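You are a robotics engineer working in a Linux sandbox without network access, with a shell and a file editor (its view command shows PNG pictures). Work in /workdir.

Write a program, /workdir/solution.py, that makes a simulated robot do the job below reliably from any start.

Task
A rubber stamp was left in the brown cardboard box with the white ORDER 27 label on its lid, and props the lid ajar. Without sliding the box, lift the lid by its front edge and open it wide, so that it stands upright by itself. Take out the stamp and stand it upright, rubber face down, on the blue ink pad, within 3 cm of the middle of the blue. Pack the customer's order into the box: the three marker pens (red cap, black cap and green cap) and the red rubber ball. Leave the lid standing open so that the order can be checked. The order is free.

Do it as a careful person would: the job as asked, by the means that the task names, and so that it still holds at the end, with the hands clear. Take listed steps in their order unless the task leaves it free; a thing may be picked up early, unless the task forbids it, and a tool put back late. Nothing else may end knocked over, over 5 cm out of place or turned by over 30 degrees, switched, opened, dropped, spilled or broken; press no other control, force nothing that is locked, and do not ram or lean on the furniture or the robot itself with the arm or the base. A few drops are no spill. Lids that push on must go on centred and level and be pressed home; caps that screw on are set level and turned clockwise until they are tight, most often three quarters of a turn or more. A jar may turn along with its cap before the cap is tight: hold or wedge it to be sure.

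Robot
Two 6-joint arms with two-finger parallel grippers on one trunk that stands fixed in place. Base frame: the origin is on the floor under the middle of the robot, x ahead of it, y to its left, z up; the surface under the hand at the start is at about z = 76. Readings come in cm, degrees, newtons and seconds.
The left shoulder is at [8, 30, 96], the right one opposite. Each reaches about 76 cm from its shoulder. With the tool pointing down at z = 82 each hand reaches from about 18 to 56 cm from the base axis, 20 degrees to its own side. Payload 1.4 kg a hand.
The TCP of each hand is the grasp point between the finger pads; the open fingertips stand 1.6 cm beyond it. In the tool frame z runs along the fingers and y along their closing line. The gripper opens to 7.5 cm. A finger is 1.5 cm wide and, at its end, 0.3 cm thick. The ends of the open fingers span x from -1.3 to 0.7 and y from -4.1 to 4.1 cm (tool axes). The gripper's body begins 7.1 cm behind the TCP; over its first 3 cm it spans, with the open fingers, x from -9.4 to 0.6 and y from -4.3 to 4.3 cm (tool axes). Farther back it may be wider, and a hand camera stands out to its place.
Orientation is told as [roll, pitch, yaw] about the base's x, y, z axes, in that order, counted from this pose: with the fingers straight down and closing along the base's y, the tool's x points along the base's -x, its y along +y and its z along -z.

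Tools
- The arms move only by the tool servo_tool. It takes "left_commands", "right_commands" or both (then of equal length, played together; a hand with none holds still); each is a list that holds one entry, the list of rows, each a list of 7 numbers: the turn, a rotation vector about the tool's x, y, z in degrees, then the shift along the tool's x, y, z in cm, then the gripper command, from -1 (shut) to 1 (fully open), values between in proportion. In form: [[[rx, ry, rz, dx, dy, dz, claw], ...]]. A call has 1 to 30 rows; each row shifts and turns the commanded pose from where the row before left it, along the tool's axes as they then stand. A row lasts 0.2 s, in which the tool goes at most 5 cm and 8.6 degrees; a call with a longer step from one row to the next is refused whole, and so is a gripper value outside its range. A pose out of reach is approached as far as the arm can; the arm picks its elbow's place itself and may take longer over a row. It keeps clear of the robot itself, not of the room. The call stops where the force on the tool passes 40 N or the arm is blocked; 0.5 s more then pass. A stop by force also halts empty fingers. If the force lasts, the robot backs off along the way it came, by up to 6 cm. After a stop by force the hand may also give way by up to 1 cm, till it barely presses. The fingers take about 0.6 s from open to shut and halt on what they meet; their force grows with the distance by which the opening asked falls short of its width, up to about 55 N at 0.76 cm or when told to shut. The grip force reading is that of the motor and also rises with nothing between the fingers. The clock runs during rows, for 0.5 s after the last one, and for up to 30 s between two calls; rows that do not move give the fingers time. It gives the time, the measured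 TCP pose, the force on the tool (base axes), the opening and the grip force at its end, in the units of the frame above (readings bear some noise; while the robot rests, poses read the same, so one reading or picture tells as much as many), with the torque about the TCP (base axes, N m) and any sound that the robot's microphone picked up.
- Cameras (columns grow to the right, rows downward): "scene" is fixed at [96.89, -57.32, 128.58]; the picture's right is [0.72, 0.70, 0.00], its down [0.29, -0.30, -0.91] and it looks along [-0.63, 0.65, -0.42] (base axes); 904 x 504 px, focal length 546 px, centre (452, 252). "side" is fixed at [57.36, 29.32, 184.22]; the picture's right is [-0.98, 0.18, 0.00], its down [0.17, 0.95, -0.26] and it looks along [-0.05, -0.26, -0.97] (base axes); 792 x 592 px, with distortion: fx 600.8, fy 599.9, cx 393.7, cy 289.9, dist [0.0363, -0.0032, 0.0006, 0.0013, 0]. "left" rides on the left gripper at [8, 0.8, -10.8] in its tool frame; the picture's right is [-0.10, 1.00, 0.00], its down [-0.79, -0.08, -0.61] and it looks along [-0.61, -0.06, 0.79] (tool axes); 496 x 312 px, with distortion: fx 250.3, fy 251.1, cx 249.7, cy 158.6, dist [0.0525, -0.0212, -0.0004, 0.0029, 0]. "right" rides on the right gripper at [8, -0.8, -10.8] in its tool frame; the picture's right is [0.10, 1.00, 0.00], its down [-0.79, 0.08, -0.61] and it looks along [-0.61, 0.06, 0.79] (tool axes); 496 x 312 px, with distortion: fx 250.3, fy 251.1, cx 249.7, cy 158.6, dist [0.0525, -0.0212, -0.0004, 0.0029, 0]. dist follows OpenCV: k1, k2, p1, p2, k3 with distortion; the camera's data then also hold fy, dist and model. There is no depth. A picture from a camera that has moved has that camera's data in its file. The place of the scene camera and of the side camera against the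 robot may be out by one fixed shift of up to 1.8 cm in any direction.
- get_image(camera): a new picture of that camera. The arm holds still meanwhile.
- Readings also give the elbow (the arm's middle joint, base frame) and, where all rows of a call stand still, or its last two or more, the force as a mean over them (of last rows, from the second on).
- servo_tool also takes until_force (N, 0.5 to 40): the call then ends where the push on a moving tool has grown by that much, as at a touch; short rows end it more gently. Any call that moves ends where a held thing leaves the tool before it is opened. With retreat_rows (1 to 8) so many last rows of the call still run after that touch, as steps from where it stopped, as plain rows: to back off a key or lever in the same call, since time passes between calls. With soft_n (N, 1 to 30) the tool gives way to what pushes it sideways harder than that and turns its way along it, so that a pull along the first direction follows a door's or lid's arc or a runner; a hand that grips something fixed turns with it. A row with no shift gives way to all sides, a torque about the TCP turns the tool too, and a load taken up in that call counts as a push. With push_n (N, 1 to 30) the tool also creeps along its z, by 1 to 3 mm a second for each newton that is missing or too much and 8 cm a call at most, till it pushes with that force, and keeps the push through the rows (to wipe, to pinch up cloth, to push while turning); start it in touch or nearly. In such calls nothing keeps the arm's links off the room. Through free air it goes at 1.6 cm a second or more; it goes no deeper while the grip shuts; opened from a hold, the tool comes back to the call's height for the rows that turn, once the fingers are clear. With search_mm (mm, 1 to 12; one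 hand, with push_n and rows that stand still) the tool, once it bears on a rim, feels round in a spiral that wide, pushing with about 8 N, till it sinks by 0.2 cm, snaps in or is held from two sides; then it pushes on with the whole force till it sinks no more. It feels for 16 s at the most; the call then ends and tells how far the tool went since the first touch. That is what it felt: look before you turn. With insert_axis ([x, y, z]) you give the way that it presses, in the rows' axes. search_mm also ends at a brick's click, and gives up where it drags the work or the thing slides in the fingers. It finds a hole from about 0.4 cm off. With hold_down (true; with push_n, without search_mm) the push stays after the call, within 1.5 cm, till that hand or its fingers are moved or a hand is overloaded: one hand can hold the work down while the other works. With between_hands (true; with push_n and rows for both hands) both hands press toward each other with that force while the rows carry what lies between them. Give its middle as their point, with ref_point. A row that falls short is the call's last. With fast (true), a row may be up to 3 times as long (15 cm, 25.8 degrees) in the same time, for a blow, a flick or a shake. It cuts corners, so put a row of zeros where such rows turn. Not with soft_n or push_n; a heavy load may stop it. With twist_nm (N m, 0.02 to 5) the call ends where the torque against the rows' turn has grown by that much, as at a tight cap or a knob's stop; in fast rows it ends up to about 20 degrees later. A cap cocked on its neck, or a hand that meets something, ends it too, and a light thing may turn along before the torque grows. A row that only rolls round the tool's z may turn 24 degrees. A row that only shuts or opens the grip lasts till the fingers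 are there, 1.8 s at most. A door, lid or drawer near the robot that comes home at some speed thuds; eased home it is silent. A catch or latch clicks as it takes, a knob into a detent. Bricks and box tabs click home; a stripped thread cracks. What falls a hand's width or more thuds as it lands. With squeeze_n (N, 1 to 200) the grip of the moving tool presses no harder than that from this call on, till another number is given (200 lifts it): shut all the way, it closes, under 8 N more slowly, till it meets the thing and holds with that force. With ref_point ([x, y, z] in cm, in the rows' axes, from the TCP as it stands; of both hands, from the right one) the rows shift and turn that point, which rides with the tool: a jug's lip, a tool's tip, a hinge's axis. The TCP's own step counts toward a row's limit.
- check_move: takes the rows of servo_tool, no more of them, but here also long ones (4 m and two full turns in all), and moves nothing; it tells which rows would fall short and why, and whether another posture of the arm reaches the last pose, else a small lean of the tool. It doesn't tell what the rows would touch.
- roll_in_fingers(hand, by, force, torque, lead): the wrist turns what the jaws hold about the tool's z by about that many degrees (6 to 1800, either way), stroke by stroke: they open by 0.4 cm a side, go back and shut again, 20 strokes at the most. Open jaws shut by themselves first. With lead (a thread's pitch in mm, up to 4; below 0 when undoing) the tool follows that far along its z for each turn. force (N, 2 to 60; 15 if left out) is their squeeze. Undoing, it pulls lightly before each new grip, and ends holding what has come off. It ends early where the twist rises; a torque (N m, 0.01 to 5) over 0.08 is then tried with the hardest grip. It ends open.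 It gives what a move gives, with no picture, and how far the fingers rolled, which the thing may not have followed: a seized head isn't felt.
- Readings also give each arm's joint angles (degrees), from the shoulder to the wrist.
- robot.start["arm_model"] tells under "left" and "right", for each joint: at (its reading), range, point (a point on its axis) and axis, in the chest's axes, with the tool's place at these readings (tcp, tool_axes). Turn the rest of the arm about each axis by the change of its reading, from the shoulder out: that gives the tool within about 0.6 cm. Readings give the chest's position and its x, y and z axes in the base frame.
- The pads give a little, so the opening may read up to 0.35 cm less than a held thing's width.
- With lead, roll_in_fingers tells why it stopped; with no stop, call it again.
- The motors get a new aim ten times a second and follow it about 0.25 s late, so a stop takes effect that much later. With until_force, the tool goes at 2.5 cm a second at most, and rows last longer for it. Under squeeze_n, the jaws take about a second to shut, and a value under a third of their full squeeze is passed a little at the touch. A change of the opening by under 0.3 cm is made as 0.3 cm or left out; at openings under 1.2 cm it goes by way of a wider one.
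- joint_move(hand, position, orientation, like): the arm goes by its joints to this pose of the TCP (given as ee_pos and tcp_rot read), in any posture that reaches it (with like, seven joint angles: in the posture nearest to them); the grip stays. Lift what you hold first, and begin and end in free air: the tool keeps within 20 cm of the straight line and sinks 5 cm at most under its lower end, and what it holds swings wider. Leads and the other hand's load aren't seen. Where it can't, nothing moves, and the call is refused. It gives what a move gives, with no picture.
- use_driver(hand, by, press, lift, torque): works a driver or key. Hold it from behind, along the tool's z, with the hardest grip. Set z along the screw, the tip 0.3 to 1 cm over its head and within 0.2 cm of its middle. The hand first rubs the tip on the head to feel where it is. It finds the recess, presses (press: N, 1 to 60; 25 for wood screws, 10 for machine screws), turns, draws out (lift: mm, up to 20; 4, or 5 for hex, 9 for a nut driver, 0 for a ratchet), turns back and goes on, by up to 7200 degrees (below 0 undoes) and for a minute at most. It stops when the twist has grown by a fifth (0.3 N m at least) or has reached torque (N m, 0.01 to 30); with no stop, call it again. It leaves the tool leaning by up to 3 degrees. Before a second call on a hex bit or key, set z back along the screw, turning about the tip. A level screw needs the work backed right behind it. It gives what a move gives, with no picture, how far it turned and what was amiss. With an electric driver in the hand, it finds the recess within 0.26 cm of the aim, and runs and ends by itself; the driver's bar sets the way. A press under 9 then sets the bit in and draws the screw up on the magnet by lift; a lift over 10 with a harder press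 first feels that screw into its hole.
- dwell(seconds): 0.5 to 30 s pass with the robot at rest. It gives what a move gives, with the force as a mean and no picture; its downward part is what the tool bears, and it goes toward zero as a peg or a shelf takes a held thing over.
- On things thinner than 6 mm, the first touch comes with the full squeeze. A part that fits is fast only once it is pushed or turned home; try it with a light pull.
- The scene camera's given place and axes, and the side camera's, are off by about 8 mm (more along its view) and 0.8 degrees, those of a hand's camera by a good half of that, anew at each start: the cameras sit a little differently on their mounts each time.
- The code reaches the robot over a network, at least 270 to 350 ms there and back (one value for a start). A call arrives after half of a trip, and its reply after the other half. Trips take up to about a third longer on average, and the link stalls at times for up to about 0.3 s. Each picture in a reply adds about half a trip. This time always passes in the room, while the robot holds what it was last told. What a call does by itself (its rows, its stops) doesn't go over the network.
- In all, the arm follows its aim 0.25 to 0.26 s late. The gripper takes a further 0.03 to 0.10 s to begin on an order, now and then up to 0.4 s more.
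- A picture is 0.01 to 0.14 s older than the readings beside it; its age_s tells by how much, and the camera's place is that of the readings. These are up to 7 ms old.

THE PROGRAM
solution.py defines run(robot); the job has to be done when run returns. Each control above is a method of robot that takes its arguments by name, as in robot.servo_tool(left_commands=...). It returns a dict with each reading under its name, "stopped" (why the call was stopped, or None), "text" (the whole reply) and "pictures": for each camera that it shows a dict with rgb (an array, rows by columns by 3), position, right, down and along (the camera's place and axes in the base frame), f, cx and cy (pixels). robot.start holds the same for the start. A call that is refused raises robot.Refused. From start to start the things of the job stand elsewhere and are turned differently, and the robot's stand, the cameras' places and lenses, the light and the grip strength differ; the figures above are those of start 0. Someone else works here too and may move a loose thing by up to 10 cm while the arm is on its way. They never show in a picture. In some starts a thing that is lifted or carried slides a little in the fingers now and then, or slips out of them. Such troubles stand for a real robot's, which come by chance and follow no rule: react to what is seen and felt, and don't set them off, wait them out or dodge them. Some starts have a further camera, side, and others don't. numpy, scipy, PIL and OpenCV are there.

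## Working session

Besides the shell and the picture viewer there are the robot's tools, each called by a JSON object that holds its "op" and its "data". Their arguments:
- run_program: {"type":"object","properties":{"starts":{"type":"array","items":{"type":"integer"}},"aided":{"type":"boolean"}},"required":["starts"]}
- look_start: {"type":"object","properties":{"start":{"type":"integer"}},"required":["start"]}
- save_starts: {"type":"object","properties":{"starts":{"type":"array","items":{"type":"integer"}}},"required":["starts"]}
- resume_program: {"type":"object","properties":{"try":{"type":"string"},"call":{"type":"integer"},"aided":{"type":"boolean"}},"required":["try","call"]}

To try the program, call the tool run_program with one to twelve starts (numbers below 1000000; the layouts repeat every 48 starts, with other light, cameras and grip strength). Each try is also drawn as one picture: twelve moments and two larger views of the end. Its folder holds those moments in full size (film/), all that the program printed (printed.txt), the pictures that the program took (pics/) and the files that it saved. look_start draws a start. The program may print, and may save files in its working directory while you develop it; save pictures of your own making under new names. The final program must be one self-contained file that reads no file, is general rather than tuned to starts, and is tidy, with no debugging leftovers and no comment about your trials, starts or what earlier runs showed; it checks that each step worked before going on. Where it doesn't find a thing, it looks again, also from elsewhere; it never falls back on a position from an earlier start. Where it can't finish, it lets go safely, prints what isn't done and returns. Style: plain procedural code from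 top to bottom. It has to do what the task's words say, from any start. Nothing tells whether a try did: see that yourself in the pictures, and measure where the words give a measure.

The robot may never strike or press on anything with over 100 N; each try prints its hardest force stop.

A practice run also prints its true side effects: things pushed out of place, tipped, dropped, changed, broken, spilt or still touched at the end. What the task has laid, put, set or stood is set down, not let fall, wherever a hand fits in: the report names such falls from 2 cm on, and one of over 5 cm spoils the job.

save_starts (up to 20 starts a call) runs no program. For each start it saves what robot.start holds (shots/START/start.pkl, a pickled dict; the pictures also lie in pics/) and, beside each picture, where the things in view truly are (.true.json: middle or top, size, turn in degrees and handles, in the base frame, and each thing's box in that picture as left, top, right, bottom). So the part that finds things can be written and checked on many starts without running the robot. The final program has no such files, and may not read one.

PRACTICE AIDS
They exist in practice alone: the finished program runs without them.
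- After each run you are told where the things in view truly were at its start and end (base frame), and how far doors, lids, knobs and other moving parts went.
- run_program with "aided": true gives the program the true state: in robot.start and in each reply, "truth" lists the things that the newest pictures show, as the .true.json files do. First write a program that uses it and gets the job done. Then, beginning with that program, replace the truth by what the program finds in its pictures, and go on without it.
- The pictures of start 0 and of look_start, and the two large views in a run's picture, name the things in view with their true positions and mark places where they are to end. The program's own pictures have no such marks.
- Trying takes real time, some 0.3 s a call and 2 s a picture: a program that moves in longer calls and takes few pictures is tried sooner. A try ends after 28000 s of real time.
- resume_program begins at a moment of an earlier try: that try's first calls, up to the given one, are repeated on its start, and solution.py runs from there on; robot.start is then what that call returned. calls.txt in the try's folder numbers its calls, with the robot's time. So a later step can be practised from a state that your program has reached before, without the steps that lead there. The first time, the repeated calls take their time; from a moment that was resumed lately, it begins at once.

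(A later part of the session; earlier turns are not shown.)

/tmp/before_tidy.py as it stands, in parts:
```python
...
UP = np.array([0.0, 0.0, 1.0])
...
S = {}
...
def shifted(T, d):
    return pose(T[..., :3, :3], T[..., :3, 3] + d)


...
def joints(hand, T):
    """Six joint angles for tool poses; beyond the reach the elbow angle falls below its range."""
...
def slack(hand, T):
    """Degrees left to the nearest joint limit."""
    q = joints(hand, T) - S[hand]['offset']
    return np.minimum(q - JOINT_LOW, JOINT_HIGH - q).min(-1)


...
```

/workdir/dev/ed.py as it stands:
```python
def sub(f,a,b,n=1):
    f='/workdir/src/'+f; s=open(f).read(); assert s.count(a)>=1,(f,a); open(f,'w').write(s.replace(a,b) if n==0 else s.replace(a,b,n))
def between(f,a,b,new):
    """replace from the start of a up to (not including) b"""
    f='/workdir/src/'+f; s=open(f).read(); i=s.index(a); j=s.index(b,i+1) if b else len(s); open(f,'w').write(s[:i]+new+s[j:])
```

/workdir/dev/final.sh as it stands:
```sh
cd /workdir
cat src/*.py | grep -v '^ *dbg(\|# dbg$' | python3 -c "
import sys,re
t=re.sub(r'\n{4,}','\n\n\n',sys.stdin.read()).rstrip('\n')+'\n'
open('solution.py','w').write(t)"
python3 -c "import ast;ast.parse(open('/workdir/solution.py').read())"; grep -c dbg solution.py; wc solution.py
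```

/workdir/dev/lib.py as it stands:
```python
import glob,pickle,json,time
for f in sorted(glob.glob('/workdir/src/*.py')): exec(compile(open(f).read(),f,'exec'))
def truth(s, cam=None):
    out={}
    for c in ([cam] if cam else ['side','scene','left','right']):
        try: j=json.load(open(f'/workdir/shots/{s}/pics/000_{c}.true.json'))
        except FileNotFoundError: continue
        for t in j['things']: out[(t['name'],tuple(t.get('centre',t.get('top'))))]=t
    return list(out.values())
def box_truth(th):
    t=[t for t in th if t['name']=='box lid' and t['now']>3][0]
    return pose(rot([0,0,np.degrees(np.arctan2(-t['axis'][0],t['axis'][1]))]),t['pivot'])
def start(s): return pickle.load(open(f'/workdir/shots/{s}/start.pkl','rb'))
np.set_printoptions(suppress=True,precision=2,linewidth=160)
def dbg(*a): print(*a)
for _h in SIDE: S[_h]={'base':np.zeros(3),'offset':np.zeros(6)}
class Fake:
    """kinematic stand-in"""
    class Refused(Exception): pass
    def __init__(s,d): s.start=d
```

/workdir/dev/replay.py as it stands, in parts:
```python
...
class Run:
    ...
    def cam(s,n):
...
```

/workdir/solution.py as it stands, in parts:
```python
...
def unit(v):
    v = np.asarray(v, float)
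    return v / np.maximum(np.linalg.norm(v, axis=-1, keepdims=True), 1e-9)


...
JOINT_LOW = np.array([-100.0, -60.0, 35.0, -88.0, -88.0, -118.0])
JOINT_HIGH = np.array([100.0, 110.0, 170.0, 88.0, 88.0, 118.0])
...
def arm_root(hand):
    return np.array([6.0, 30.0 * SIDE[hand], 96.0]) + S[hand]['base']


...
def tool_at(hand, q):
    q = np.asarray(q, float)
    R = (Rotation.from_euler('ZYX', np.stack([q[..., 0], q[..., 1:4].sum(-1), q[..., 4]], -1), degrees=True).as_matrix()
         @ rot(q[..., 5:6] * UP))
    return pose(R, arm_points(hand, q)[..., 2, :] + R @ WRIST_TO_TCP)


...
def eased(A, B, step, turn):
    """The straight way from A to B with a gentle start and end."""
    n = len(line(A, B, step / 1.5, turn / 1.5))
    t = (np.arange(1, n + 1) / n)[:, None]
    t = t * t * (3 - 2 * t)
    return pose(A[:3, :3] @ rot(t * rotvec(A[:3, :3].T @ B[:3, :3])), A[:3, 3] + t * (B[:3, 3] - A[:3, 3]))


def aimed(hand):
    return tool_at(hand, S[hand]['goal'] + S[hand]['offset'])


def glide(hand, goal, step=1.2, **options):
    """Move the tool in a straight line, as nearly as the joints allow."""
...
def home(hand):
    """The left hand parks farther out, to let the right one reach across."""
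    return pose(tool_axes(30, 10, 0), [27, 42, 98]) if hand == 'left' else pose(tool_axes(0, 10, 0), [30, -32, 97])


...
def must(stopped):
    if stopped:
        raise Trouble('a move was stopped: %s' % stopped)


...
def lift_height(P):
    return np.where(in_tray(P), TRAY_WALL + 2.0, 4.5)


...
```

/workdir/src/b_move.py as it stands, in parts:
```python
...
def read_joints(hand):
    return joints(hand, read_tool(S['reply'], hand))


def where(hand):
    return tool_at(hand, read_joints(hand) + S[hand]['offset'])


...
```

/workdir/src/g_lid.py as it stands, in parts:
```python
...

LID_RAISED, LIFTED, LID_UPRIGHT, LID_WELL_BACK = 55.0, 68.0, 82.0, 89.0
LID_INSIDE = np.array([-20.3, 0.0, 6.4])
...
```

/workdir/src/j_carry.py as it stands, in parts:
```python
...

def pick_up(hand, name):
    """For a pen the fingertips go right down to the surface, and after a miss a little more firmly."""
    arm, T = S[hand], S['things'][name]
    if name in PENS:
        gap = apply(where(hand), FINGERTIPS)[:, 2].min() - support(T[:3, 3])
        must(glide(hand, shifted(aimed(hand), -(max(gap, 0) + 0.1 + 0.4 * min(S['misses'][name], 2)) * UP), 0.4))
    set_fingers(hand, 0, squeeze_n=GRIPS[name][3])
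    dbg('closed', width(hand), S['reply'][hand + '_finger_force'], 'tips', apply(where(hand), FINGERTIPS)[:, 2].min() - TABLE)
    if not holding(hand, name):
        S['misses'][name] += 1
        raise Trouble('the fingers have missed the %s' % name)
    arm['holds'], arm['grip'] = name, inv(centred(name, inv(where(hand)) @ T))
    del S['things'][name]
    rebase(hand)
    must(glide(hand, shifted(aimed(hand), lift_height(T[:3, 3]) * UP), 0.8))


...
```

```bash
cd /workdir; sed -n 1,60p dev/replay.py; cat dev/hooks.py | head -80
```

```text
"""Replay a logged run through the current code: servo calls are skipped, pictures come in order."""
exec(open('/workdir/dev/lib.py').read())
def load(run):
    import glob
    return pickle.load(open(sorted(glob.glob(f'/workdir/runs/{run}*'),key=len)[0]+'/log.pkl','rb'))
def cams_of(st,L):
    """(call number, name, picture, reply before)"""
    rep=st; out=[]
    for i,(n,k,o) in enumerate(L):
        if n=='get_image': out.append((i+1,k['camera'],o['pictures'][k['camera']],rep,o.get('truth')))
        elif 'left_ee_pos' in o: rep=o
    return out
def draw(cam,P,T=None,col=(0,255,0),im=None,s=1):
    if im is None: im=cv2.resize(cam['rgb'][:,:,::-1].clip(0,255).astype(np.uint8),None,fx=s,fy=s,interpolation=cv2.INTER_CUBIC)
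    for u in project(cam,P,T): cv2.circle(im,(int(round((u[0]+.5)*s-.5)),int(round((u[1]+.5)*s-.5))),1,col,-1)
    return im
def sheet(ims,cols,name='m',w=None):
    if w: ims=[cv2.resize(i,(w,int(w*i.shape[0]/i.shape[1])),interpolation=cv2.INTER_AREA) for i in ims]
    h=max(i.shape[0] for i in ims); w=max(i.shape[1] for i in ims); o=[]
    for i in ims:
        c=np.zeros((h,w,3),np.uint8); c[:i.shape[0],:i.shape[1]]=i; o.append(c)
    while len(o)%cols: o.append(o[0]*0)
    cv2.imwrite(f'/workdir/dev/{name}.png',np.vstack([np.hstack(o[i:i+cols]) for i in range(0,len(o),cols)]))
def label(im,t): cv2.putText(im,str(t),(3,14),0,.5,(0,255,255),1); return im
class Run:
    def __init__(s,run):
        import glob
        s.dir=sorted(glob.glob(f'/workdir/runs/{run}*'),key=len)[0]; s.st,s.L=pickle.load(open(s.dir+'/log.pkl','rb')); s.states=pickle.load(open(s.dir+'/states.pkl','rb'))
        s.pics={c[0]:c for c in cams_of(s.st,s.L)}; s.start=int(s.dir.split('start')[-1]); s.lens={h:camera(s.st['pictures'][h]) for h in SIDE}
    def cam(s,n):
        S.clear(); S.update(pickle.loads(s.states[n])); _,name,pic,rep,s.truth=s.pics[n]; S['reply']=rep
        for h in SIDE: S[h]['lens']=s.lens[h]
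        S.setdefault('brush',.5); S['misses']=dict.fromkeys(SHAPES,0)
        if 'casts' not in S:
            if not hasattr(s,'casts'):
                s.casts=S['casts']={}
                if S['box'] is None: S['box']=pickle.loads(s.states[sorted(s.states)[16]])['box']
                keep=dict(S); S.update(pickle.loads(s.states[sorted(s.states)[16]])); [S[h].update(lens=s.lens[h]) for h in SIDE]
                for m in sorted(s.states)[:16]:
                    c=seen_through(*s.pics[m][1:3]); note_cast(c,c['T'],S['box'])
                S.update(keep)
            S['casts']=s.casts
        return seen_through(name,pic)
def rerun(run):
    """Rebuild states.pkl of an older run by feeding it its logged replies."""
    import glob,os
    d=sorted(glob.glob(f'/workdir/runs/{run}*'),key=len)[0]; st,L=load(run); g={}
    exec(open(d+'/solution.py').read().split('# ---- development only')[0]+open('/workdir/dev/hooks.py').read(),g)
    class R:
        start=st; Refused=Exception; i=0
        def __getattr__(s,n):
            def f(**k): s.i+=1; return L[s.i-1][2]
            return f
    os.chdir(d); g['run'](R())
def outline_px(cam,shape,T):
    rows,origin=shape['outline'],cam['T'][:3,3]
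    centre, axis, radius, turn, bulge, one, two, weights = np.split(rows, [3, 6, 7, 8, 9, 12, 15], axis=1)
    sight=unit(centre-apply(inv(T),origin[None])); side=unit(np.cross(axis,sight)); out=np.cos(turn)*side+np.sin(turn)*np.cross(sight,side)
    counts=(sight*one).sum(-1)*(sight*two).sum(-1)<=0
    return apply(T,centre+radius*out+bulge*np.cross(axis,side))[counts]


# ---- development only
import pickle as _pk, traceback as _tb, time as _tm
_LOG = []; _OUT = []; _CAMS = []
np.set_printoptions(suppress=True, precision=2, linewidth=200)
def dbg(*a):
    _OUT.append('[%d %.0fs] ' % (len(_LOG), S['reply']['time']) + ' '.join(str(round(x, 2) if isinstance(x, float) else x) for x in a).replace('np.float64', '').replace('np.int64', '').replace('array', '').replace(',  ', ' ').replace(', ', ' '))
class _Rec:
    def __init__(s, r): s.r = r; s.start = r.start; s.Refused = r.Refused
    def __getattr__(s, n):
        def call(**k):
            out = getattr(s.r, n)(**k)
            _LOG.append((n, k, dict(out)))
            if out.get('stopped'): dbg('STOPPED', out['stopped'])
            for l in out['text'].split('\n'):
                if 'sound' in l.lower() or 'heard' in l.lower(): dbg('SOUND', l)
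            return out
        return call
def _state():
    o = {k: v for k, v in S.items() if k not in ('robot', 'views', 'reply')}
    for h in SIDE: o[h] = {k: v for k, v in S[h].items() if k not in ('pictures', 'lens')}
    return _pk.dumps(o)
_look = look
def look(name):
    cam = _look(name); _CAMS.append((len(_LOG), _state())); return cam
_run = run
def run(robot):
    t = _tm.process_time()
    try: _run(_Rec(robot))
    except Exception:
        _OUT.append(_tb.format_exc()); print(_tb.format_exc()[-600:])
    _OUT.append('cpu %.0f' % (_tm.process_time() - t))
    open('out.txt', 'w').write('\n'.join(_OUT) + '\n')
    _pk.dump((dict(robot.start), _LOG), open('log.pkl', 'wb'))
    _pk.dump(dict(_CAMS), open('states.pkl', 'wb'))
```

```bash
cd /workdir; cat > dev/t35.py <<'E'
exec(open('/workdir/dev/replay.py').read())
for run,pic,n in (('029_start206',131,133),('032_start261',110,112)):
    R=Run(run); R.cam(pic); h='right'
    S['reply']=R.L[n-1][2]
    print(run,'offset',S[h]['offset'],'q',read_joints(h),S['reply']['right_joint angles'])
    T=where(h)
    for up in (0,1,2,3,4.5,6): print(up,joints(h,shifted(T,up*UP))-S[h]['offset'],slack(h,shifted(T,up*UP)))
    print('ball true',[t for t in R.truth if 'ball' in t['name']][:1], 'seen',S['things']['ball'][:3,3], 'tool',T[:3,3])
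E
OMP_NUM_THREADS=1 python3 dev/t35.py; grep -h "plan " runs/029_*/out.txt runs/032_*/out.txt | awk '{print $4,$5,$6,$7,$8,$9}' | grep ball | sort | head -50
```

```text
029_start206 offset [0.73 0.18 0.04 0.03 1.96 3.58] q [ 57.06  80.87  31.11  16.3  -13.77 -10.94] [57.1, 80.9, 0.0, 31.1, 16.3, 76.3, -11.0]
0 [ 57.06  80.87  31.11  16.3  -13.77 -10.94] -3.888092565209387
1 [ 57.06  79.88  30.85  17.56 -13.77 -10.94] -4.147834452298731
2 [ 57.06  79.03  30.29  18.97 -13.77 -10.94] -4.710448730766593
3 [ 57.06  78.35  29.39  20.54 -13.77 -10.94] -5.60759404854808
4.5 [ 57.06  77.71  27.27  23.3  -13.77 -10.94] -7.728144151060921
6 [ 57.06  77.8   23.7   26.79 -13.77 -10.94] -11.301228347978356
ball true [{'name': 'rubber ball', 'centre': [40.7, 29.3, 78.2], 'size': [4.5, 4.5, 4.5], 'yaw': 97.0, 'tilt': 0, 'foot_top_z': [76.0, 80.5]}] seen [40.94 30.27 78.25] tool [40.34 29.85 78.14]
032_start261 offset [-0.12  0.6  -0.01  3.66  0.16 -2.74] q [63.19 79.73 30.95 15.96  9.54 10.6 ] [63.2, 79.8, 0.0, 30.9, 15.9, 99.6, 10.6]
0 [63.19 79.73 30.95 15.96  9.54 10.6 ] -4.053311089255761
1 [63.19 78.84 30.46 17.33  9.54 10.6 ] -4.537615513134202
2 [63.19 78.12 29.65 18.86  9.54 10.6 ] -5.347310600950841
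3 [63.19 77.58 28.47 20.59  9.54 10.6 ] -6.534718198095909
4.5 [63.19 77.25 25.73 23.66  9.54 10.6 ] -9.272168693664387
6 [63.19 78.05 20.7  27.88  9.54 10.6 ] -14.297744803375434
ball true [{'name': 'rubber ball', 'centre': [40.4, 29.8, 78.2], 'size': [4.5, 4.5, 4.5], 'yaw': 79.0, 'tilt': 0, 'foot_top_z': [76.0, 80.5]}] seen [39.59 30.15 78.25] tool [38.9  29.84 78.14]
ball left tray 13.66 6.0 tilt
ball left tray 13.76 7.0 tilt
ball left tray 19.26 7.0 tilt
ball right tray 12.19 7.0 tilt
ball right tray 12.6 7.0 tilt
ball right tray 12.87 7.0 tilt
ball right tray 13.02 7.0 tilt
ball right tray 4.33 7.0 tilt
ball right tray 4.86 7.0 tilt
ball right tray 5.61 7.0 tilt
ball right tray 6.03 7.0 tilt
ball right tray 6.1 7.0 tilt
ball right tray 6.8 7.0 tilt
ball right tray 6.95 7.0 tilt
ball right tray 7.17 7.0 tilt
ball right tray 7.45 7.0 tilt
ball right tray 7.75 7.0 tilt
ball right tray 8.19 7.0 tilt
ball right tray 8.86 6.0 tilt
ball right tray 9.1 7.0 tilt
ball right tray 9.97 7.0 tilt
```

```bash
cd /workdir; grep -n "dbg(" src/g_lid.py; grep -h -i "lid" runs/032_start*/out.txt | cut -c1-120 | head -30; grep -il nudge runs/0[123]*/out.txt | tr '\n' ' '; cat dev/sum.sh
```

```text
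121:    dbg('close', fit and (fit['count'], round(fit['share'], 2), untwist(inv(cam['T']) @ fit['T'])))
139:    dbg('hooked', (where(hand) - hook_pose(B, hook, angle, hook_depth(angle), UNDER_EDGE))[:3, 3])
143:        dbg('risen', risen)
155:    dbg('hook', hand, hook, push, widest)
186:    dbg('nudge', way, len(path), slack(hand, path).min())
203:    dbg('lid', S['lid'])
[54 145s] lid 99.0
[204 569s] lid 98.5
[54 133s] lid 96.5
[215 574s] lid 96.5
[54 150s] lid 90.5
[228 701s] lid 90.5
[55 142s] lid 85.5
[66 174s] lid 97.0
[219 599s] lid 96.5
[55 160s] lid 93.5
[226 693s] lid 93.0
[54 154s] lid 96.0
[250 760s] lid 96.0
runs/016_start56/out.txt runs/018_start74/out.txt runs/018_start93/out.txt runs/019_start74/out.txt runs/019_start93/out.txt runs/020_start127/out.txt runs/020_start129/out.txt runs/024_start152/out.txt runs/029_start200/out.txt runs/029_start206/out.txt runs/029_start210/out.txt runs/029_start212/out.txt runs/029_start218/out.txt runs/029_start223/out.txt runs/032_start225/out.txt # sum.sh run... : short log
for r in "$@"; do for d in /workdir/runs/$r*; do echo "== $d"; grep -v ' find \| view \| tray \(left\|right\) 0\| miss 0\.[012]\| closed \| close \| down \| grip .*\[0\. 0\. 0\.\]' $d/out.txt | sed 's/  */ /g; s/[()]//g' | cut -c1-${W:-130} | head -${N:-70}; done; done
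```

```bash
cd /workdir; for d in $(grep -il nudge runs/02*/out.txt runs/03*/out.txt); do echo "$d: $(grep -E '\] (lid|nudge|hook |TROUBLE)' $d | sed 's/^\[[^]]*\] //; s/[()]//g' | cut -c1-70 | tr '\n' '|')"; done; echo; for d in runs/029*/out.txt runs/032*/out.txt; do echo "$d $(grep -E '\] lid ' $d | sed 's/^\[[^]]*\] lid//' | tr '\n' ' ')"; done
```

```text
runs/020_start127/out.txt: hook right -7.5 0 76 90 -7.5 20 94 90 92.0|lid 82.5|nudge 'right' -4 0 88 13 9.5|lid 98.0|lid 98.0|
runs/020_start129/out.txt: hook right -7.5 0 76 90 -7.5 20 94 90 94.0|lid 85.5|nudge 'right' -4 0 88 11 8.73|lid 93.5|lid 93.5|
runs/024_start152/out.txt: hook right -7.5 0 72 -90 -7.5 0 94 -90 90.0|lid 79.0|nudge 'right' -8.5 0 88 14 8.2|lid 95.5|lid 95.5|
runs/029_start200/out.txt: hook right -7.5 0 72 -90 -7.5 0 94 -90 90.0|lid 83.5|nudge 'right' -8.5 0 88 12 7.83|lid 96.0|lid 96.0|
runs/029_start206/out.txt: hook right -4 0 72 -90 -4 0 94 -90 93.0|lid 83.5|nudge 'right' 0 0 88 12 10.8|lid 96.5|TROUBLE see_to a pose is out of reach of the right arm|lid 96.0|
runs/029_start210/out.txt: hook right -7.5 0 76 90 -7.5 20 94 90 92.0|lid 86.0|nudge 'right' -4 0 88 11 8.42|lid 98.0|TROUBLE see_to the fingers have missed the black pen|lid 97.0|
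runs/029_start212/out.txt: hook right -7.5 0 76 90 -7.5 20 94 90 92.0|lid 83.5|nudge 'right' -4 0 96 12 10.98|lid 94.0|lid 93.5|
runs/029_start218/out.txt: hook right -7.5 0 76 90 -7.5 20 94 90 88.0|lid 73.0|nudge 'right' -4 0 96 17 9.15|lid 96.0|lid 96.0|
runs/029_start223/out.txt: hook right -7.5 0 76 90 -7.5 20 94 90 92.0|lid 86.0|nudge 'right' -4 0 88 11 9.24|lid 98.0|lid 97.5|
runs/032_start225/out.txt: hook right -7.5 0 76 90 -7.5 20 94 90 94.0|lid 85.5|nudge 'right' -4 0 88 11 9.22|lid 97.0|lid 96.5|

runs/029_start196/out.txt  97.5  97.0 
runs/029_start198/out.txt  95.0  94.5 
runs/029_start199/out.txt  96.5  96.0 
runs/029_start200/out.txt  83.5  96.0  96.0 
runs/029_start206/out.txt  83.5  96.5  96.0 
runs/029_start210/out.txt  86.0  98.0  97.0 
runs/029_start212/out.txt  83.5  94.0  93.5 
runs/029_start213/out.txt  92.0  91.5 
runs/029_start215/out.txt  92.0  91.5 
runs/029_start216/out.txt  91.5  91.0 
runs/029_start218/out.txt  73.0  96.0  96.0 
runs/029_start223/out.txt  86.0  98.0  97.5 
runs/032_start201/out.txt  99.0  98.5 
runs/032_start202/out.txt  96.5  96.5 
runs/032_start213/out.txt  90.5  90.5 
runs/032_start225/out.txt  85.5  97.0  96.5 
runs/032_start231/out.txt  93.5  93.0 
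runs/032_start261/out.txt  96.0  96.0 
```

```bash
cd /workdir; python3 - <<'E'
exec(open('/workdir/dev/ed.py').read())
sub('g_lid.py',"LID_RAISED, LIFTED, LID_UPRIGHT, LID_WELL_BACK = 55.0, 68.0, 82.0, 89.0","LID_RAISED, LIFTED, LID_UPRIGHT, LID_WELL_BACK = 55.0, 68.0, 82.0, 92.0")
sub('j_carry.py','''def pick_up(hand, name):''','''def lifted(hand, T, height):
    """The pose above T, drawn in a little towards the shoulder where the reach asks for it."""
    inwards = unit((arm_root(hand) - T[:3, 3]) * [1, 1, 0])
    shifts = height * UP + np.linspace(0, 1, 6)[:, None] * inwards
    return shifted(T, shifts[np.argmax(np.minimum(slack(hand, shifted(T, shifts)), 0))])


def pick_up(hand, name):''')
sub('j_carry.py',"must(glide(hand, shifted(aimed(hand), lift_height(T[:3, 3]) * UP), 0.8))","must(glide(hand, lifted(hand, aimed(hand), lift_height(T[:3, 3])), 0.8))")
E
sh dev/final.sh; cat >> dev/t35.py <<'E'
    for ht in (4.5,7.7):
        L=lifted(h,T,ht); path=eased(T,L,0.8,4.0); off=S[h]['offset']
        within = tool_at(h, np.clip(joints(h, path) - off, JOINT_LOW - [0, 0, 6, 0, 0, 0], JOINT_HIGH) + off)
        print('lift',(L-T)[:3,3],slack(h,L),np.linalg.norm((within - path)[:, :3, 3], axis=1).max())
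    print('normal',(lifted(h,home(h),4.5)-home(h))[:3,3])
E
OMP_NUM_THREADS=1 python3 dev/t35.py | grep 'lift\|normal'; awk 'length>120' solution.py | wc -l; diff dev/solution_033.py solution.py
```

```text
0
 2107 13039 94861 solution.py
lift [-0.3  -0.52  4.5 ] 0.821366719629907 1.9131948672901813e-14
lift [-0.5  -0.87  7.7 ] 0.6556824007905391 4.3366397107056194e-14
normal [0.  0.  4.5]
lift [-0.39 -0.7   4.5 ] 2.201672357019625 2.929642751054232e-14
lift [-0.48 -0.88  7.7 ] -0.8292048107238941 3.117493601007525e-14
normal [0.  0.  4.5]
0
1204c1204
< LID_RAISED, LIFTED, LID_UPRIGHT, LID_WELL_BACK = 55.0, 68.0, 82.0, 89.0
---
> LID_RAISED, LIFTED, LID_UPRIGHT, LID_WELL_BACK = 55.0, 68.0, 82.0, 92.0
1822a1823,1829
> def lifted(hand, T, height):
>     """The pose above T, drawn in a little towards the shoulder where the reach asks for it."""
>     inwards = unit((arm_root(hand) - T[:3, 3]) * [1, 1, 0])
>     shifts = height * UP + np.linspace(0, 1, 6)[:, None] * inwards
>     return shifted(T, shifts[np.argmax(np.minimum(slack(hand, shifted(T, shifts)), 0))])
> 
> 
1836c1843
<     must(glide(hand, shifted(aimed(hand), lift_height(T[:3, 3]) * UP), 0.8))
---
>     must(glide(hand, lifted(hand, aimed(hand), lift_height(T[:3, 3])), 0.8))
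```

{"op": "run_program", "data": {"starts": [254,309,168,169,170,171,173,174,175,176,177,268]}}

```text
start 254: the program ran to its end; ended at 714 s after 244 calls; force stops 0; side effects: none; picture: runs/034_start254/film.png
truly, at the start (base frame, cm): box lid middle [65.3, -15.0, 82.3], turned to 7.7 degrees (shut 0.0, open 98.0); ink pad top [55.4, 25.5, 77.4], turned -13.0 degrees; marker pen middle [47.0, 7.0, 76.9], turned 0.0 degrees; marker pen middle [57.0, 9.0, 76.9], turned -115.0 degrees; marker pen middle [51.0, -35.0, 76.9], turned 0.0 degrees; rubber ball middle [40.7, 29.3, 78.2], turned 97.0 degrees; ink pad middle [56.2, 29.0, 76.8], turned -13.0 degrees; order box middle [64.9, -15.0, 78.9], turned 0.0 degrees; lid right back tab middle [68.1, 35.7, 76.1], turned to 0.0 degrees (shut 88.0, open 0.0); lid right back tab middle [68.4, 35.2, 76.3], turned to 0.0 degrees (shut 88.0, open 0.0); lid right flap middle [67.8, 20.9, 76.1], turned to 0.0 degrees (shut 73.0, open 0.0); lid right flap middle [68.3, 20.4, 76.3], turned to 0.0 degrees (shut 73.0, open 0.0); tray right flap middle [69.0, 51.0, 76.3], turned to -0.0 degrees (shut 90.0, open 0.0); tray right flap middle [68.8, 51.5, 76.1], turned to 0.0 degrees (shut 90.0, open 0.0); lid right corner tab middle [67.7, 7.3, 76.1], turned to 0.0 degrees (shut 85.0, open 0.0); lid right corner tab middle [68.3, 6.8, 76.3], turned to 0.0 degrees (shut 85.0, open 0.0)
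truly, at the end (base frame, cm): box lid middle [82.6, -14.9, 87.7], turned to 95.4 degrees (shut 0.0, open 98.0); rubber stamp middle [55.9, 25.9, 81.3], turned -7.0 degrees; ink pad top [55.4, 25.5, 77.4], turned -13.0 degrees; marker pen middle [62.1, -19.6, 77.1], turned -1.0 degrees; order box tray top [65.2, -15.0, 76.2], turned 0.0 degrees; marker pen middle [65.1, -16.0, 77.1], turned 179.0 degrees; marker pen middle [62.6, -13.0, 77.1], turned -2.0 degrees; rubber ball middle [62.0, -8.9, 78.4], turned 120.0 degrees; ink pad middle [56.2, 29.0, 76.8], turned -13.0 degrees; order box middle [65.1, -15.0, 78.9], turned 0.0 degrees; box lid middle [51.9, -69.4, 93.6], turned to -0.0 degrees (shut 0.0, open 98.0); box lid middle [52.1, -70.3, 100.1], turned to -0.0 degrees (shut 0.0, open 98.0); takeaway box middle [51.6, -69.4, 91.8], turned 177.0 degrees; takeaway box middle [51.3, -68.4, 111.1], turned 176.0 degrees
truly, parts that move: box lid turns from 0 (shut) to 98 (open) degrees: 7.7 at the start, 7.7 to 96.3 on the way, 95.4 at the end; lid right back tab turns from 88 (shut) to 0 (open) degrees: 0 at the start, 0 to 0 on the way, 0 at the end; lid right back tab turns from 88 (shut) to 0 (open) degrees: 0 at the start, 0 to 0 on the way, 0 at the end; lid right flap turns from 73 (shut) to 0 (open) degrees: 0 at the start, 0 to 0 on the way, 0 at the end; lid right flap turns from 73 (shut) to 0 (open) degrees: 0 at the start, 0 to 0 on the way, 0 at the end; tray right flap turns from 90 (shut) to 0 (open) degrees: -0 at the start, -0 to -0 on the way, -0 at the end; tray right flap turns from 90 (shut) to 0 (open) degrees: 0 at the start, 0 to 0 on the way, 0 at the end; lid right corner tab turns from 85 (shut) to 0 (open) degrees: 0 at the start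, 0 to 0 on the way, 0 at the end
The lid stands open, the stamp is on the pad and the order is packed.

start 309: the program ran to its end; ended at 610 s after 218 calls; force stops 0; side effects: none; picture: runs/034_start309/film.png
truly, at the start (base frame, cm): box lid middle [65.3, -10.0, 82.3], turned to 7.7 degrees (shut 0.0, open 98.0); ink pad top [57.5, 41.0, 77.4], turned 140.0 degrees; marker pen middle [47.0, 12.0, 76.9], turned 0.0 degrees; marker pen middle [57.0, 14.0, 76.9], turned -115.0 degrees; marker pen middle [51.0, -30.0, 76.9], turned 0.0 degrees; rubber ball middle [40.4, 29.8, 78.2], turned 79.0 degrees; ink pad middle [55.2, 38.2, 76.8], turned 140.0 degrees; lid right flap middle [67.8, 25.9, 76.1], turned to 0.0 degrees (shut 73.0, open 0.0); lid right flap middle [68.3, 25.4, 76.3], turned to 0.0 degrees (shut 73.0, open 0.0); order box middle [64.9, -10.0, 78.9], turned 0.0 degrees; lid right back tab middle [68.1, 40.7, 76.1], turned to 0.0 degrees (shut 88.0, open 0.0); lid right back tab middle [68.4, 40.2, 76.3], turned to 0.0 degrees (shut 88.0, open 0.0); lid right corner tab middle [67.7, 12.3, 76.1], turned to 0.0 degrees (shut 85.0, open 0.0); lid right corner tab middle [68.3, 11.8, 76.3], turned to 0.0 degrees (shut 85.0, open 0.0); box lid middle [51.9, -64.4, 93.6], turned to -0.0 degrees (shut 0.0, open 98.0); box lid middle [52.0, -65.3, 87.2], turned to -0.0 degrees (shut 0.0, open 98.0)
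truly, at the end (base frame, cm): box lid middle [81.8, -10.0, 88.0], turned to 92.2 degrees (shut 0.0, open 98.0); rubber stamp middle [57.9, 41.0, 81.3], turned -39.0 degrees; ink pad top [57.5, 41.0, 77.4], turned 140.0 degrees; marker pen middle [61.8, -8.0, 77.1], turned -1.0 degrees; order box tray top [65.0, -10.0, 76.2], turned 0.0 degrees; marker pen middle [63.4, -14.3, 77.1], turned -179.0 degrees; marker pen middle [63.0, -11.3, 77.1], turned 1.0 degrees; rubber ball middle [67.8, -3.6, 78.4], turned 62.0 degrees; ink pad middle [55.2, 38.2, 76.8], turned 140.0 degrees; box lid middle [51.9, -64.4, 93.6], turned to -0.0 degrees (shut 0.0, open 98.0); box lid middle [52.1, -65.3, 100.1], turned to -0.0 degrees (shut 0.0, open 98.0); box lid middle [52.0, -65.3, 87.2], turned to -0.0 degrees (shut 0.0, open 98.0); box lid middle [51.6, -63.4, 112.9], turned to -0.0 degrees (shut 0.0, open 98.0); box lid middle [51.8, -65.8, 106.5], turned to -0.0 degrees (shut 0.0, open 98.0); takeaway box middle [51.5, -65.8, 104.6], turned 177.0 degrees; takeaway box middle [51.4, -62.7, 117.5], turned 177.0 degrees
truly, parts that move: box lid turns from 0 (shut) to 98 (open) degrees: 7.7 at the start, 7.7 to 92.5 on the way, 92.2 at the end; lid right flap turns from 73 (shut) to 0 (open) degrees: 0 at the start, 0 to 0 on the way, 0 at the end; lid right flap turns from 73 (shut) to 0 (open) degrees: 0 at the start, 0 to 0 on the way, 0 at the end; lid right back tab turns from 88 (shut) to 0 (open) degrees: 0 at the start, 0 to 0 on the way, 0 at the end; lid right back tab turns from 88 (shut) to 0 (open) degrees: 0 at the start, 0 to 0 on the way, 0 at the end; lid right corner tab turns from 85 (shut) to 0 (open) degrees: 0 at the start, 0 to 0 on the way, 0 at the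 end; lid right corner tab turns from 85 (shut) to 0 (open) degrees: 0 at the start, 0 to 0 on the way, 0 at the end; box lid turns from 0 (shut) to 98 (open) degrees: -0 at the start, -0 to -0 on the way, -0 at the end
The lid stands open, the stamp is on the pad and the order is packed.

start 168: the program ran to its end; ended at 682 s after 253 calls; force stops 0; side effects: none; picture: runs/034_start168/film.png
truly, at the start (base frame, cm): box lid middle [65.3, -15.0, 82.3], turned to 7.7 degrees (shut 0.0, open 98.0); ink pad top [59.2, 26.0, 77.4], turned 78.0 degrees; marker pen middle [47.0, 7.0, 76.9], turned 0.0 degrees; marker pen middle [57.0, 9.0, 76.9], turned -115.0 degrees; marker pen middle [51.0, -35.0, 76.9], turned 0.0 degrees; rubber ball middle [41.0, 14.5, 78.2], turned -167.0 degrees; ink pad middle [55.7, 26.8, 76.8], turned 78.0 degrees; order box middle [64.9, -15.0, 78.9], turned 0.0 degrees; lid right back tab middle [68.1, 35.7, 76.1], turned to 0.0 degrees (shut 88.0, open 0.0); lid right back tab middle [68.4, 35.2, 76.3], turned to 0.0 degrees (shut 88.0, open 0.0); lid right flap middle [67.8, 20.9, 76.1], turned to 0.0 degrees (shut 73.0, open 0.0); lid right flap middle [68.3, 20.4, 76.3], turned to 0.0 degrees (shut 73.0, open 0.0); tray right flap middle [69.0, 51.0, 76.3], turned to -0.0 degrees (shut 90.0, open 0.0); tray right flap middle [68.8, 51.5, 76.1], turned to 0.0 degrees (shut 90.0, open 0.0); lid right corner tab middle [67.7, 7.3, 76.1], turned to 0.0 degrees (shut 85.0, open 0.0); lid right corner tab middle [68.3, 6.8, 76.3], turned to 0.0 degrees (shut 85.0, open 0.0)
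truly, at the end (base frame, cm): box lid middle [82.7, -15.0, 87.6], turned to 96.4 degrees (shut 0.0, open 98.0); rubber stamp middle [59.1, 26.2, 81.3], turned 71.0 degrees; ink pad top [59.2, 26.0, 77.4], turned 78.0 degrees; marker pen middle [62.7, -20.0, 77.0], turned 0.0 degrees; order box tray top [65.0, -15.0, 76.2], turned 0.0 degrees; marker pen middle [64.2, -16.2, 77.1], turned -180.0 degrees; marker pen middle [61.2, -13.0, 77.1], turned 0.0 degrees; rubber ball middle [61.1, -8.5, 78.4], turned -109.0 degrees; ink pad middle [55.7, 26.8, 76.8], turned 78.0 degrees; order box middle [65.0, -15.0, 78.9], turned 0.0 degrees; box lid middle [51.9, -69.4, 93.6], turned to -0.0 degrees (shut 0.0, open 98.0); box lid middle [52.1, -70.3, 100.1], turned to -0.0 degrees (shut 0.0, open 98.0)
truly, parts that move: box lid turns from 0 (shut) to 98 (open) degrees: 7.7 at the start, 7.7 to 97.2 on the way, 96.4 at the end; lid right back tab turns from 88 (shut) to 0 (open) degrees: 0 at the start, 0 to 0 on the way, 0 at the end; lid right back tab turns from 88 (shut) to 0 (open) degrees: 0 at the start, 0 to 0 on the way, 0 at the end; lid right flap turns from 73 (shut) to 0 (open) degrees: 0 at the start, 0 to 0 on the way, 0 at the end; lid right flap turns from 73 (shut) to 0 (open) degrees: 0 at the start, 0 to 0 on the way, 0 at the end; tray right flap turns from 90 (shut) to 0 (open) degrees: -0 at the start, -0 to -0 on the way, -0 at the end; tray right flap turns from 90 (shut) to 0 (open) degrees: 0 at the start, 0 to 0 on the way, 0 at the end; lid right corner tab turns from 85 (shut) to 0 (open) degrees: 0 at the start, 0 to 0 on the way, 0 at the end
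The lid stands open, the stamp is on the pad and the order is packed.

start 169: the program ran to its end; ended at 561 s after 218 calls; force stops 0; side effects: none; picture: runs/034_start169/film.png
truly, at the start (base frame, cm): box lid middle [55.3, -10.0, 82.3], turned to 7.7 degrees (shut 0.0, open 98.0); ink pad top [39.1, 35.8, 77.4], turned 132.0 degrees; marker pen middle [37.0, 12.0, 76.9], turned 0.0 degrees; marker pen middle [47.0, 14.0, 76.9], turned -115.0 degrees; marker pen middle [41.0, -30.0, 76.9], turned 0.0 degrees; rubber ball middle [34.2, 20.0, 78.2], turned 179.0 degrees; ink pad middle [36.4, 33.4, 76.8], turned 132.0 degrees; lid right flap middle [57.8, 25.9, 76.1], turned to 0.0 degrees (shut 73.0, open 0.0); lid right flap middle [58.3, 25.4, 76.3], turned to 0.0 degrees (shut 73.0, open 0.0); lid right back tab middle [58.4, 40.2, 76.3], turned to 0.0 degrees (shut 88.0, open 0.0); lid right back tab middle [58.1, 40.7, 76.1], turned to 0.0 degrees (shut 88.0, open 0.0); order box middle [54.9, -10.0, 78.9], turned 0.0 degrees; lid right corner tab middle [57.7, 12.3, 76.1], turned to 0.0 degrees (shut 85.0, open 0.0); lid right corner tab middle [58.3, 11.8, 76.3], turned to 0.0 degrees (shut 85.0, open 0.0); tray right flap middle [59.0, 56.0, 76.3], turned to -0.0 degrees (shut 90.0, open 0.0); tray right flap middle [58.8, 56.5, 76.1], turned to 0.0 degrees (shut 90.0, open 0.0)
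truly, at the end (base frame, cm): box lid middle [72.8, -10.0, 87.5], turned to 97.4 degrees (shut 0.0, open 98.0); rubber stamp middle [39.4, 35.9, 81.3], turned -48.0 degrees; ink pad top [39.1, 35.8, 77.4], turned 132.0 degrees; marker pen middle [52.7, -11.3, 77.1], turned -1.0 degrees; order box tray top [55.0, -10.0, 76.2], turned 0.0 degrees; marker pen middle [53.4, -14.8, 77.1], turned -179.0 degrees; marker pen middle [54.4, -7.5, 77.0], turned 4.0 degrees; rubber ball middle [49.5, -3.9, 78.4], turned -175.0 degrees; ink pad middle [36.4, 33.4, 76.8], turned 132.0 degrees; box lid middle [41.9, -64.4, 93.6], turned to -0.0 degrees (shut 0.0, open 98.0); box lid middle [42.1, -65.3, 100.1], turned to -0.0 degrees (shut 0.0, open 98.0); takeaway box middle [41.6, -64.4, 91.8], turned 177.0 degrees; takeaway box middle [41.7, -65.3, 98.2], turned 176.0 degrees; takeaway box middle [41.3, -63.4, 111.1], turned 176.0 degrees; box lid middle [42.0, -65.3, 87.2], turned to -0.0 degrees (shut 0.0, open 98.0); takeaway box middle [41.5, -65.8, 104.6], turned 177.0 degrees
truly, parts that move: box lid turns from 0 (shut) to 98 (open) degrees: 7.7 at the start, 7.7 to 97.7 on the way, 97.4 at the end; lid right flap turns from 73 (shut) to 0 (open) degrees: 0 at the start, 0 to 0 on the way, 0 at the end; lid right flap turns from 73 (shut) to 0 (open) degrees: 0 at the start, 0 to 0 on the way, 0 at the end; lid right back tab turns from 88 (shut) to 0 (open) degrees: 0 at the start, 0 to 0 on the way, 0 at the end; lid right back tab turns from 88 (shut) to 0 (open) degrees: 0 at the start, 0 to 0 on the way, 0 at the end; lid right corner tab turns from 85 (shut) to 0 (open) degrees: 0 at the start, 0 to 0 on the way, 0 at the end; lid right corner tab turns from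 85 (shut) to 0 (open) degrees: 0 at the start, 0 to 0 on the way, 0 at the end; tray right flap turns from 90 (shut) to 0 (open) degrees: -0 at the start, -0 to -0 on the way, -0 at the end
The lid stands open, the stamp is on the pad and the order is packed.

start 170: the program ran to its end; ended at 787 s after 290 calls; force stops 0; side effects: none; picture: runs/034_start170/film.png
truly, at the start (base frame, cm): box lid middle [65.3, -15.0, 82.3], turned to 7.7 degrees (shut 0.0, open 98.0); ink pad top [48.6, 29.5, 77.4], turned -108.0 degrees; marker pen middle [47.0, 7.0, 76.9], turned 0.0 degrees; marker pen middle [57.0, 9.0, 76.9], turned -115.0 degrees; marker pen middle [51.0, -35.0, 76.9], turned 0.0 degrees; rubber ball middle [39.6, 15.2, 78.2], turned 8.0 degrees; ink pad middle [52.0, 28.4, 76.8], turned -108.0 degrees; order box middle [64.9, -15.0, 78.9], turned 0.0 degrees; lid right back tab middle [68.1, 35.7, 76.1], turned to 0.0 degrees (shut 88.0, open 0.0); lid right back tab middle [68.4, 35.2, 76.3], turned to 0.0 degrees (shut 88.0, open 0.0); lid right flap middle [67.8, 20.9, 76.1], turned to 0.0 degrees (shut 73.0, open 0.0); lid right flap middle [68.3, 20.4, 76.3], turned to 0.0 degrees (shut 73.0, open 0.0); tray right flap middle [69.0, 51.0, 76.3], turned to -0.0 degrees (shut 90.0, open 0.0); tray right flap middle [68.8, 51.5, 76.1], turned to 0.0 degrees (shut 90.0, open 0.0); lid right corner tab middle [67.7, 7.3, 76.1], turned to 0.0 degrees (shut 85.0, open 0.0); lid right corner tab middle [68.3, 6.8, 76.3], turned to 0.0 degrees (shut 85.0, open 0.0)
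truly, at the end (base frame, cm): box lid middle [82.8, -15.0, 87.5], turned to 96.8 degrees (shut 0.0, open 98.0); rubber stamp middle [48.7, 29.8, 81.3], turned 66.0 degrees; ink pad top [48.6, 29.5, 77.4], turned -108.0 degrees; marker pen middle [62.4, -16.5, 77.1], turned -1.0 degrees; order box tray top [65.1, -15.0, 76.2], turned 0.0 degrees; marker pen middle [62.3, -19.7, 77.1], turned 178.0 degrees; marker pen middle [62.5, -12.8, 77.1], turned -1.0 degrees; rubber ball middle [62.6, -9.3, 78.4], turned 17.0 degrees; ink pad middle [52.0, 28.4, 76.8], turned -108.0 degrees; order box middle [65.0, -15.0, 78.9], turned 0.0 degrees; box lid middle [51.9, -69.4, 93.6], turned to -0.0 degrees (shut 0.0, open 98.0)
truly, parts that move: box lid turns from 0 (shut) to 98 (open) degrees: 7.7 at the start, 7.7 to 97.1 on the way, 96.8 at the end; lid right back tab turns from 88 (shut) to 0 (open) degrees: 0 at the start, 0 to 0 on the way, 0 at the end; lid right back tab turns from 88 (shut) to 0 (open) degrees: 0 at the start, 0 to 0 on the way, 0 at the end; lid right flap turns from 73 (shut) to 0 (open) degrees: 0 at the start, 0 to 0 on the way, 0 at the end; lid right flap turns from 73 (shut) to 0 (open) degrees: 0 at the start, 0 to 0 on the way, 0 at the end; tray right flap turns from 90 (shut) to 0 (open) degrees: -0 at the start, -0 to -0 on the way, -0 at the end; tray right flap turns from 90 (shut) to 0 (open) degrees: 0 at the start, 0 to 0 on the way, 0 at the end; lid right corner tab turns from 85 (shut) to 0 (open) degrees: 0 at the start, 0 to 0 on the way, 0 at the end
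The lid stands open, the stamp is on the pad and the order is packed.

start 171: the program ran to its end; ended at 576 s after 212 calls; force stops 0; side effects: none; picture: runs/034_start171/film.png
truly, at the start (base frame, cm): box lid middle [60.3, -5.0, 82.3], turned to 7.7 degrees (shut 0.0, open 98.0); ink pad top [44.4, 43.9, 77.4], turned -160.0 degrees; marker pen middle [42.0, 17.0, 76.9], turned 0.0 degrees; marker pen middle [52.0, 19.0, 76.9], turned -115.0 degrees; marker pen middle [46.0, -25.0, 76.9], turned 0.0 degrees; rubber ball middle [35.5, 27.3, 78.2], turned -4.0 degrees; ink pad middle [45.7, 40.5, 76.8], turned -160.0 degrees; lid right flap middle [62.8, 30.9, 76.1], turned to 0.0 degrees (shut 73.0, open 0.0); lid right flap middle [63.3, 30.4, 76.3], turned to 0.0 degrees (shut 73.0, open 0.0); lid right corner tab middle [62.7, 17.3, 76.1], turned to 0.0 degrees (shut 85.0, open 0.0); lid right corner tab middle [63.3, 16.8, 76.3], turned to 0.0 degrees (shut 85.0, open 0.0); box lid middle [46.9, -59.4, 93.6], turned to -0.0 degrees (shut 0.0, open 98.0); lid right back tab middle [63.4, 45.2, 76.3], turned to 0.0 degrees (shut 88.0, open 0.0); box lid middle [47.0, -60.3, 87.2], turned to -0.0 degrees (shut 0.0, open 98.0); box lid middle [47.2, -59.6, 80.8], turned to -0.0 degrees (shut 0.0, open 98.0); takeaway box middle [46.8, -59.6, 78.9], turned 176.0 degrees
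truly, at the end (base frame, cm): box lid middle [77.7, -5.0, 87.5], turned to 96.9 degrees (shut 0.0, open 98.0); rubber stamp middle [44.2, 44.1, 81.3], turned 9.0 degrees; ink pad top [44.4, 43.9, 77.4], turned -160.0 degrees; marker pen middle [57.3, -6.0, 77.1], turned 0.0 degrees; order box tray top [60.0, -5.0, 76.2], turned 0.0 degrees; marker pen middle [57.5, -2.6, 77.1], turned -176.0 degrees; marker pen middle [58.4, -10.1, 77.1], turned -2.0 degrees; rubber ball middle [58.5, 1.3, 78.4], turned -5.0 degrees; ink pad middle [45.7, 40.5, 76.8], turned -160.0 degrees; box lid middle [46.9, -59.4, 93.6], turned to -0.0 degrees (shut 0.0, open 98.0); box lid middle [47.1, -60.3, 100.1], turned to -0.0 degrees (shut 0.0, open 98.0); box lid middle [47.0, -60.3, 87.2], turned to -0.0 degrees (shut 0.0, open 98.0); box lid middle [46.8, -60.8, 106.5], turned to -0.0 degrees (shut 0.0, open 98.0); box lid middle [46.6, -58.4, 112.9], turned to -0.0 degrees (shut 0.0, open 98.0); box lid middle [47.2, -59.6, 80.8], turned to -0.0 degrees (shut 0.0, open 98.0); takeaway box middle [46.4, -57.7, 117.5], turned 177.0 degrees
truly, parts that move: box lid turns from 0 (shut) to 98 (open) degrees: 7.7 at the start, 7.7 to 97.4 on the way, 96.9 at the end; lid right flap turns from 73 (shut) to 0 (open) degrees: 0 at the start, 0 to 0 on the way, 0 at the end; lid right flap turns from 73 (shut) to 0 (open) degrees: 0 at the start, 0 to 0 on the way, 0 at the end; lid right corner tab turns from 85 (shut) to 0 (open) degrees: 0 at the start, 0 to 0 on the way, 0 at the end; lid right corner tab turns from 85 (shut) to 0 (open) degrees: 0 at the start, 0 to 0 on the way, 0 at the end; box lid turns from 0 (shut) to 98 (open) degrees: -0 at the start, -0 to -0 on the way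, -0 at the end; lid right back tab turns from 88 (shut) to 0 (open) degrees: 0 at the start, 0 to 0 on the way, 0 at the end; box lid turns from 0 (shut) to 98 (open) degrees: -0 at the start, -0 to -0 on the way, -0 at the end
The lid stands open, the stamp is on the pad and the order is packed.

start 173: the program ran to its end; ended at 620 s after 233 calls; force stops 0; side effects: none; picture: runs/034_start173/film.png
truly, at the start (base frame, cm): box lid middle [55.3, -10.0, 82.3], turned to 7.7 degrees (shut 0.0, open 98.0); ink pad top [48.1, 35.6, 77.4], turned 95.0 degrees; marker pen middle [37.0, 12.0, 76.9], turned 0.0 degrees; marker pen middle [47.0, 14.0, 76.9], turned -115.0 degrees; marker pen middle [41.0, -30.0, 76.9], turned 0.0 degrees; rubber ball middle [32.1, 30.5, 78.2], turned 175.0 degrees; ink pad middle [44.5, 35.3, 76.8], turned 95.0 degrees; lid right flap middle [57.8, 25.9, 76.1], turned to 0.0 degrees (shut 73.0, open 0.0); lid right flap middle [58.3, 25.4, 76.3], turned to 0.0 degrees (shut 73.0, open 0.0); lid right back tab middle [58.4, 40.2, 76.3], turned to 0.0 degrees (shut 88.0, open 0.0); lid right back tab middle [58.1, 40.7, 76.1], turned to 0.0 degrees (shut 88.0, open 0.0); order box middle [54.9, -10.0, 78.9], turned 0.0 degrees; lid right corner tab middle [57.7, 12.3, 76.1], turned to 0.0 degrees (shut 85.0, open 0.0); lid right corner tab middle [58.3, 11.8, 76.3], turned to 0.0 degrees (shut 85.0, open 0.0); box lid middle [41.9, -64.4, 93.6], turned to -0.0 degrees (shut 0.0, open 98.0); tray right flap middle [59.0, 56.0, 76.3], turned to -0.0 degrees (shut 90.0, open 0.0)
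truly, at the end (base frame, cm): box lid middle [72.7, -10.0, 87.6], turned to 96.4 degrees (shut 0.0, open 98.0); rubber stamp middle [48.0, 35.9, 81.3], turned -86.0 degrees; ink pad top [48.1, 35.6, 77.4], turned 95.0 degrees; marker pen middle [52.0, -14.6, 77.1], turned 1.0 degrees; order box tray top [55.0, -10.0, 76.2], turned 0.0 degrees; marker pen middle [54.0, -10.8, 77.1], turned 179.0 degrees; marker pen middle [56.0, -7.6, 77.1], turned -2.0 degrees; rubber ball middle [52.0, -3.6, 78.4], turned 107.0 degrees; ink pad middle [44.5, 35.3, 76.8], turned 95.0 degrees; box lid middle [41.9, -64.4, 93.6], turned to -0.0 degrees (shut 0.0, open 98.0); box lid middle [42.1, -65.3, 100.1], turned to -0.0 degrees (shut 0.0, open 98.0); takeaway box middle [41.7, -65.3, 98.2], turned 176.0 degrees; box lid middle [42.0, -65.3, 87.2], turned to -0.0 degrees (shut 0.0, open 98.0); box lid middle [41.8, -65.8, 106.5], turned to -0.0 degrees (shut 0.0, open 98.0); box lid middle [41.6, -63.4, 112.9], turned to -0.0 degrees (shut 0.0, open 98.0); order box middle [55.0, -10.0, 78.9], turned 0.0 degrees
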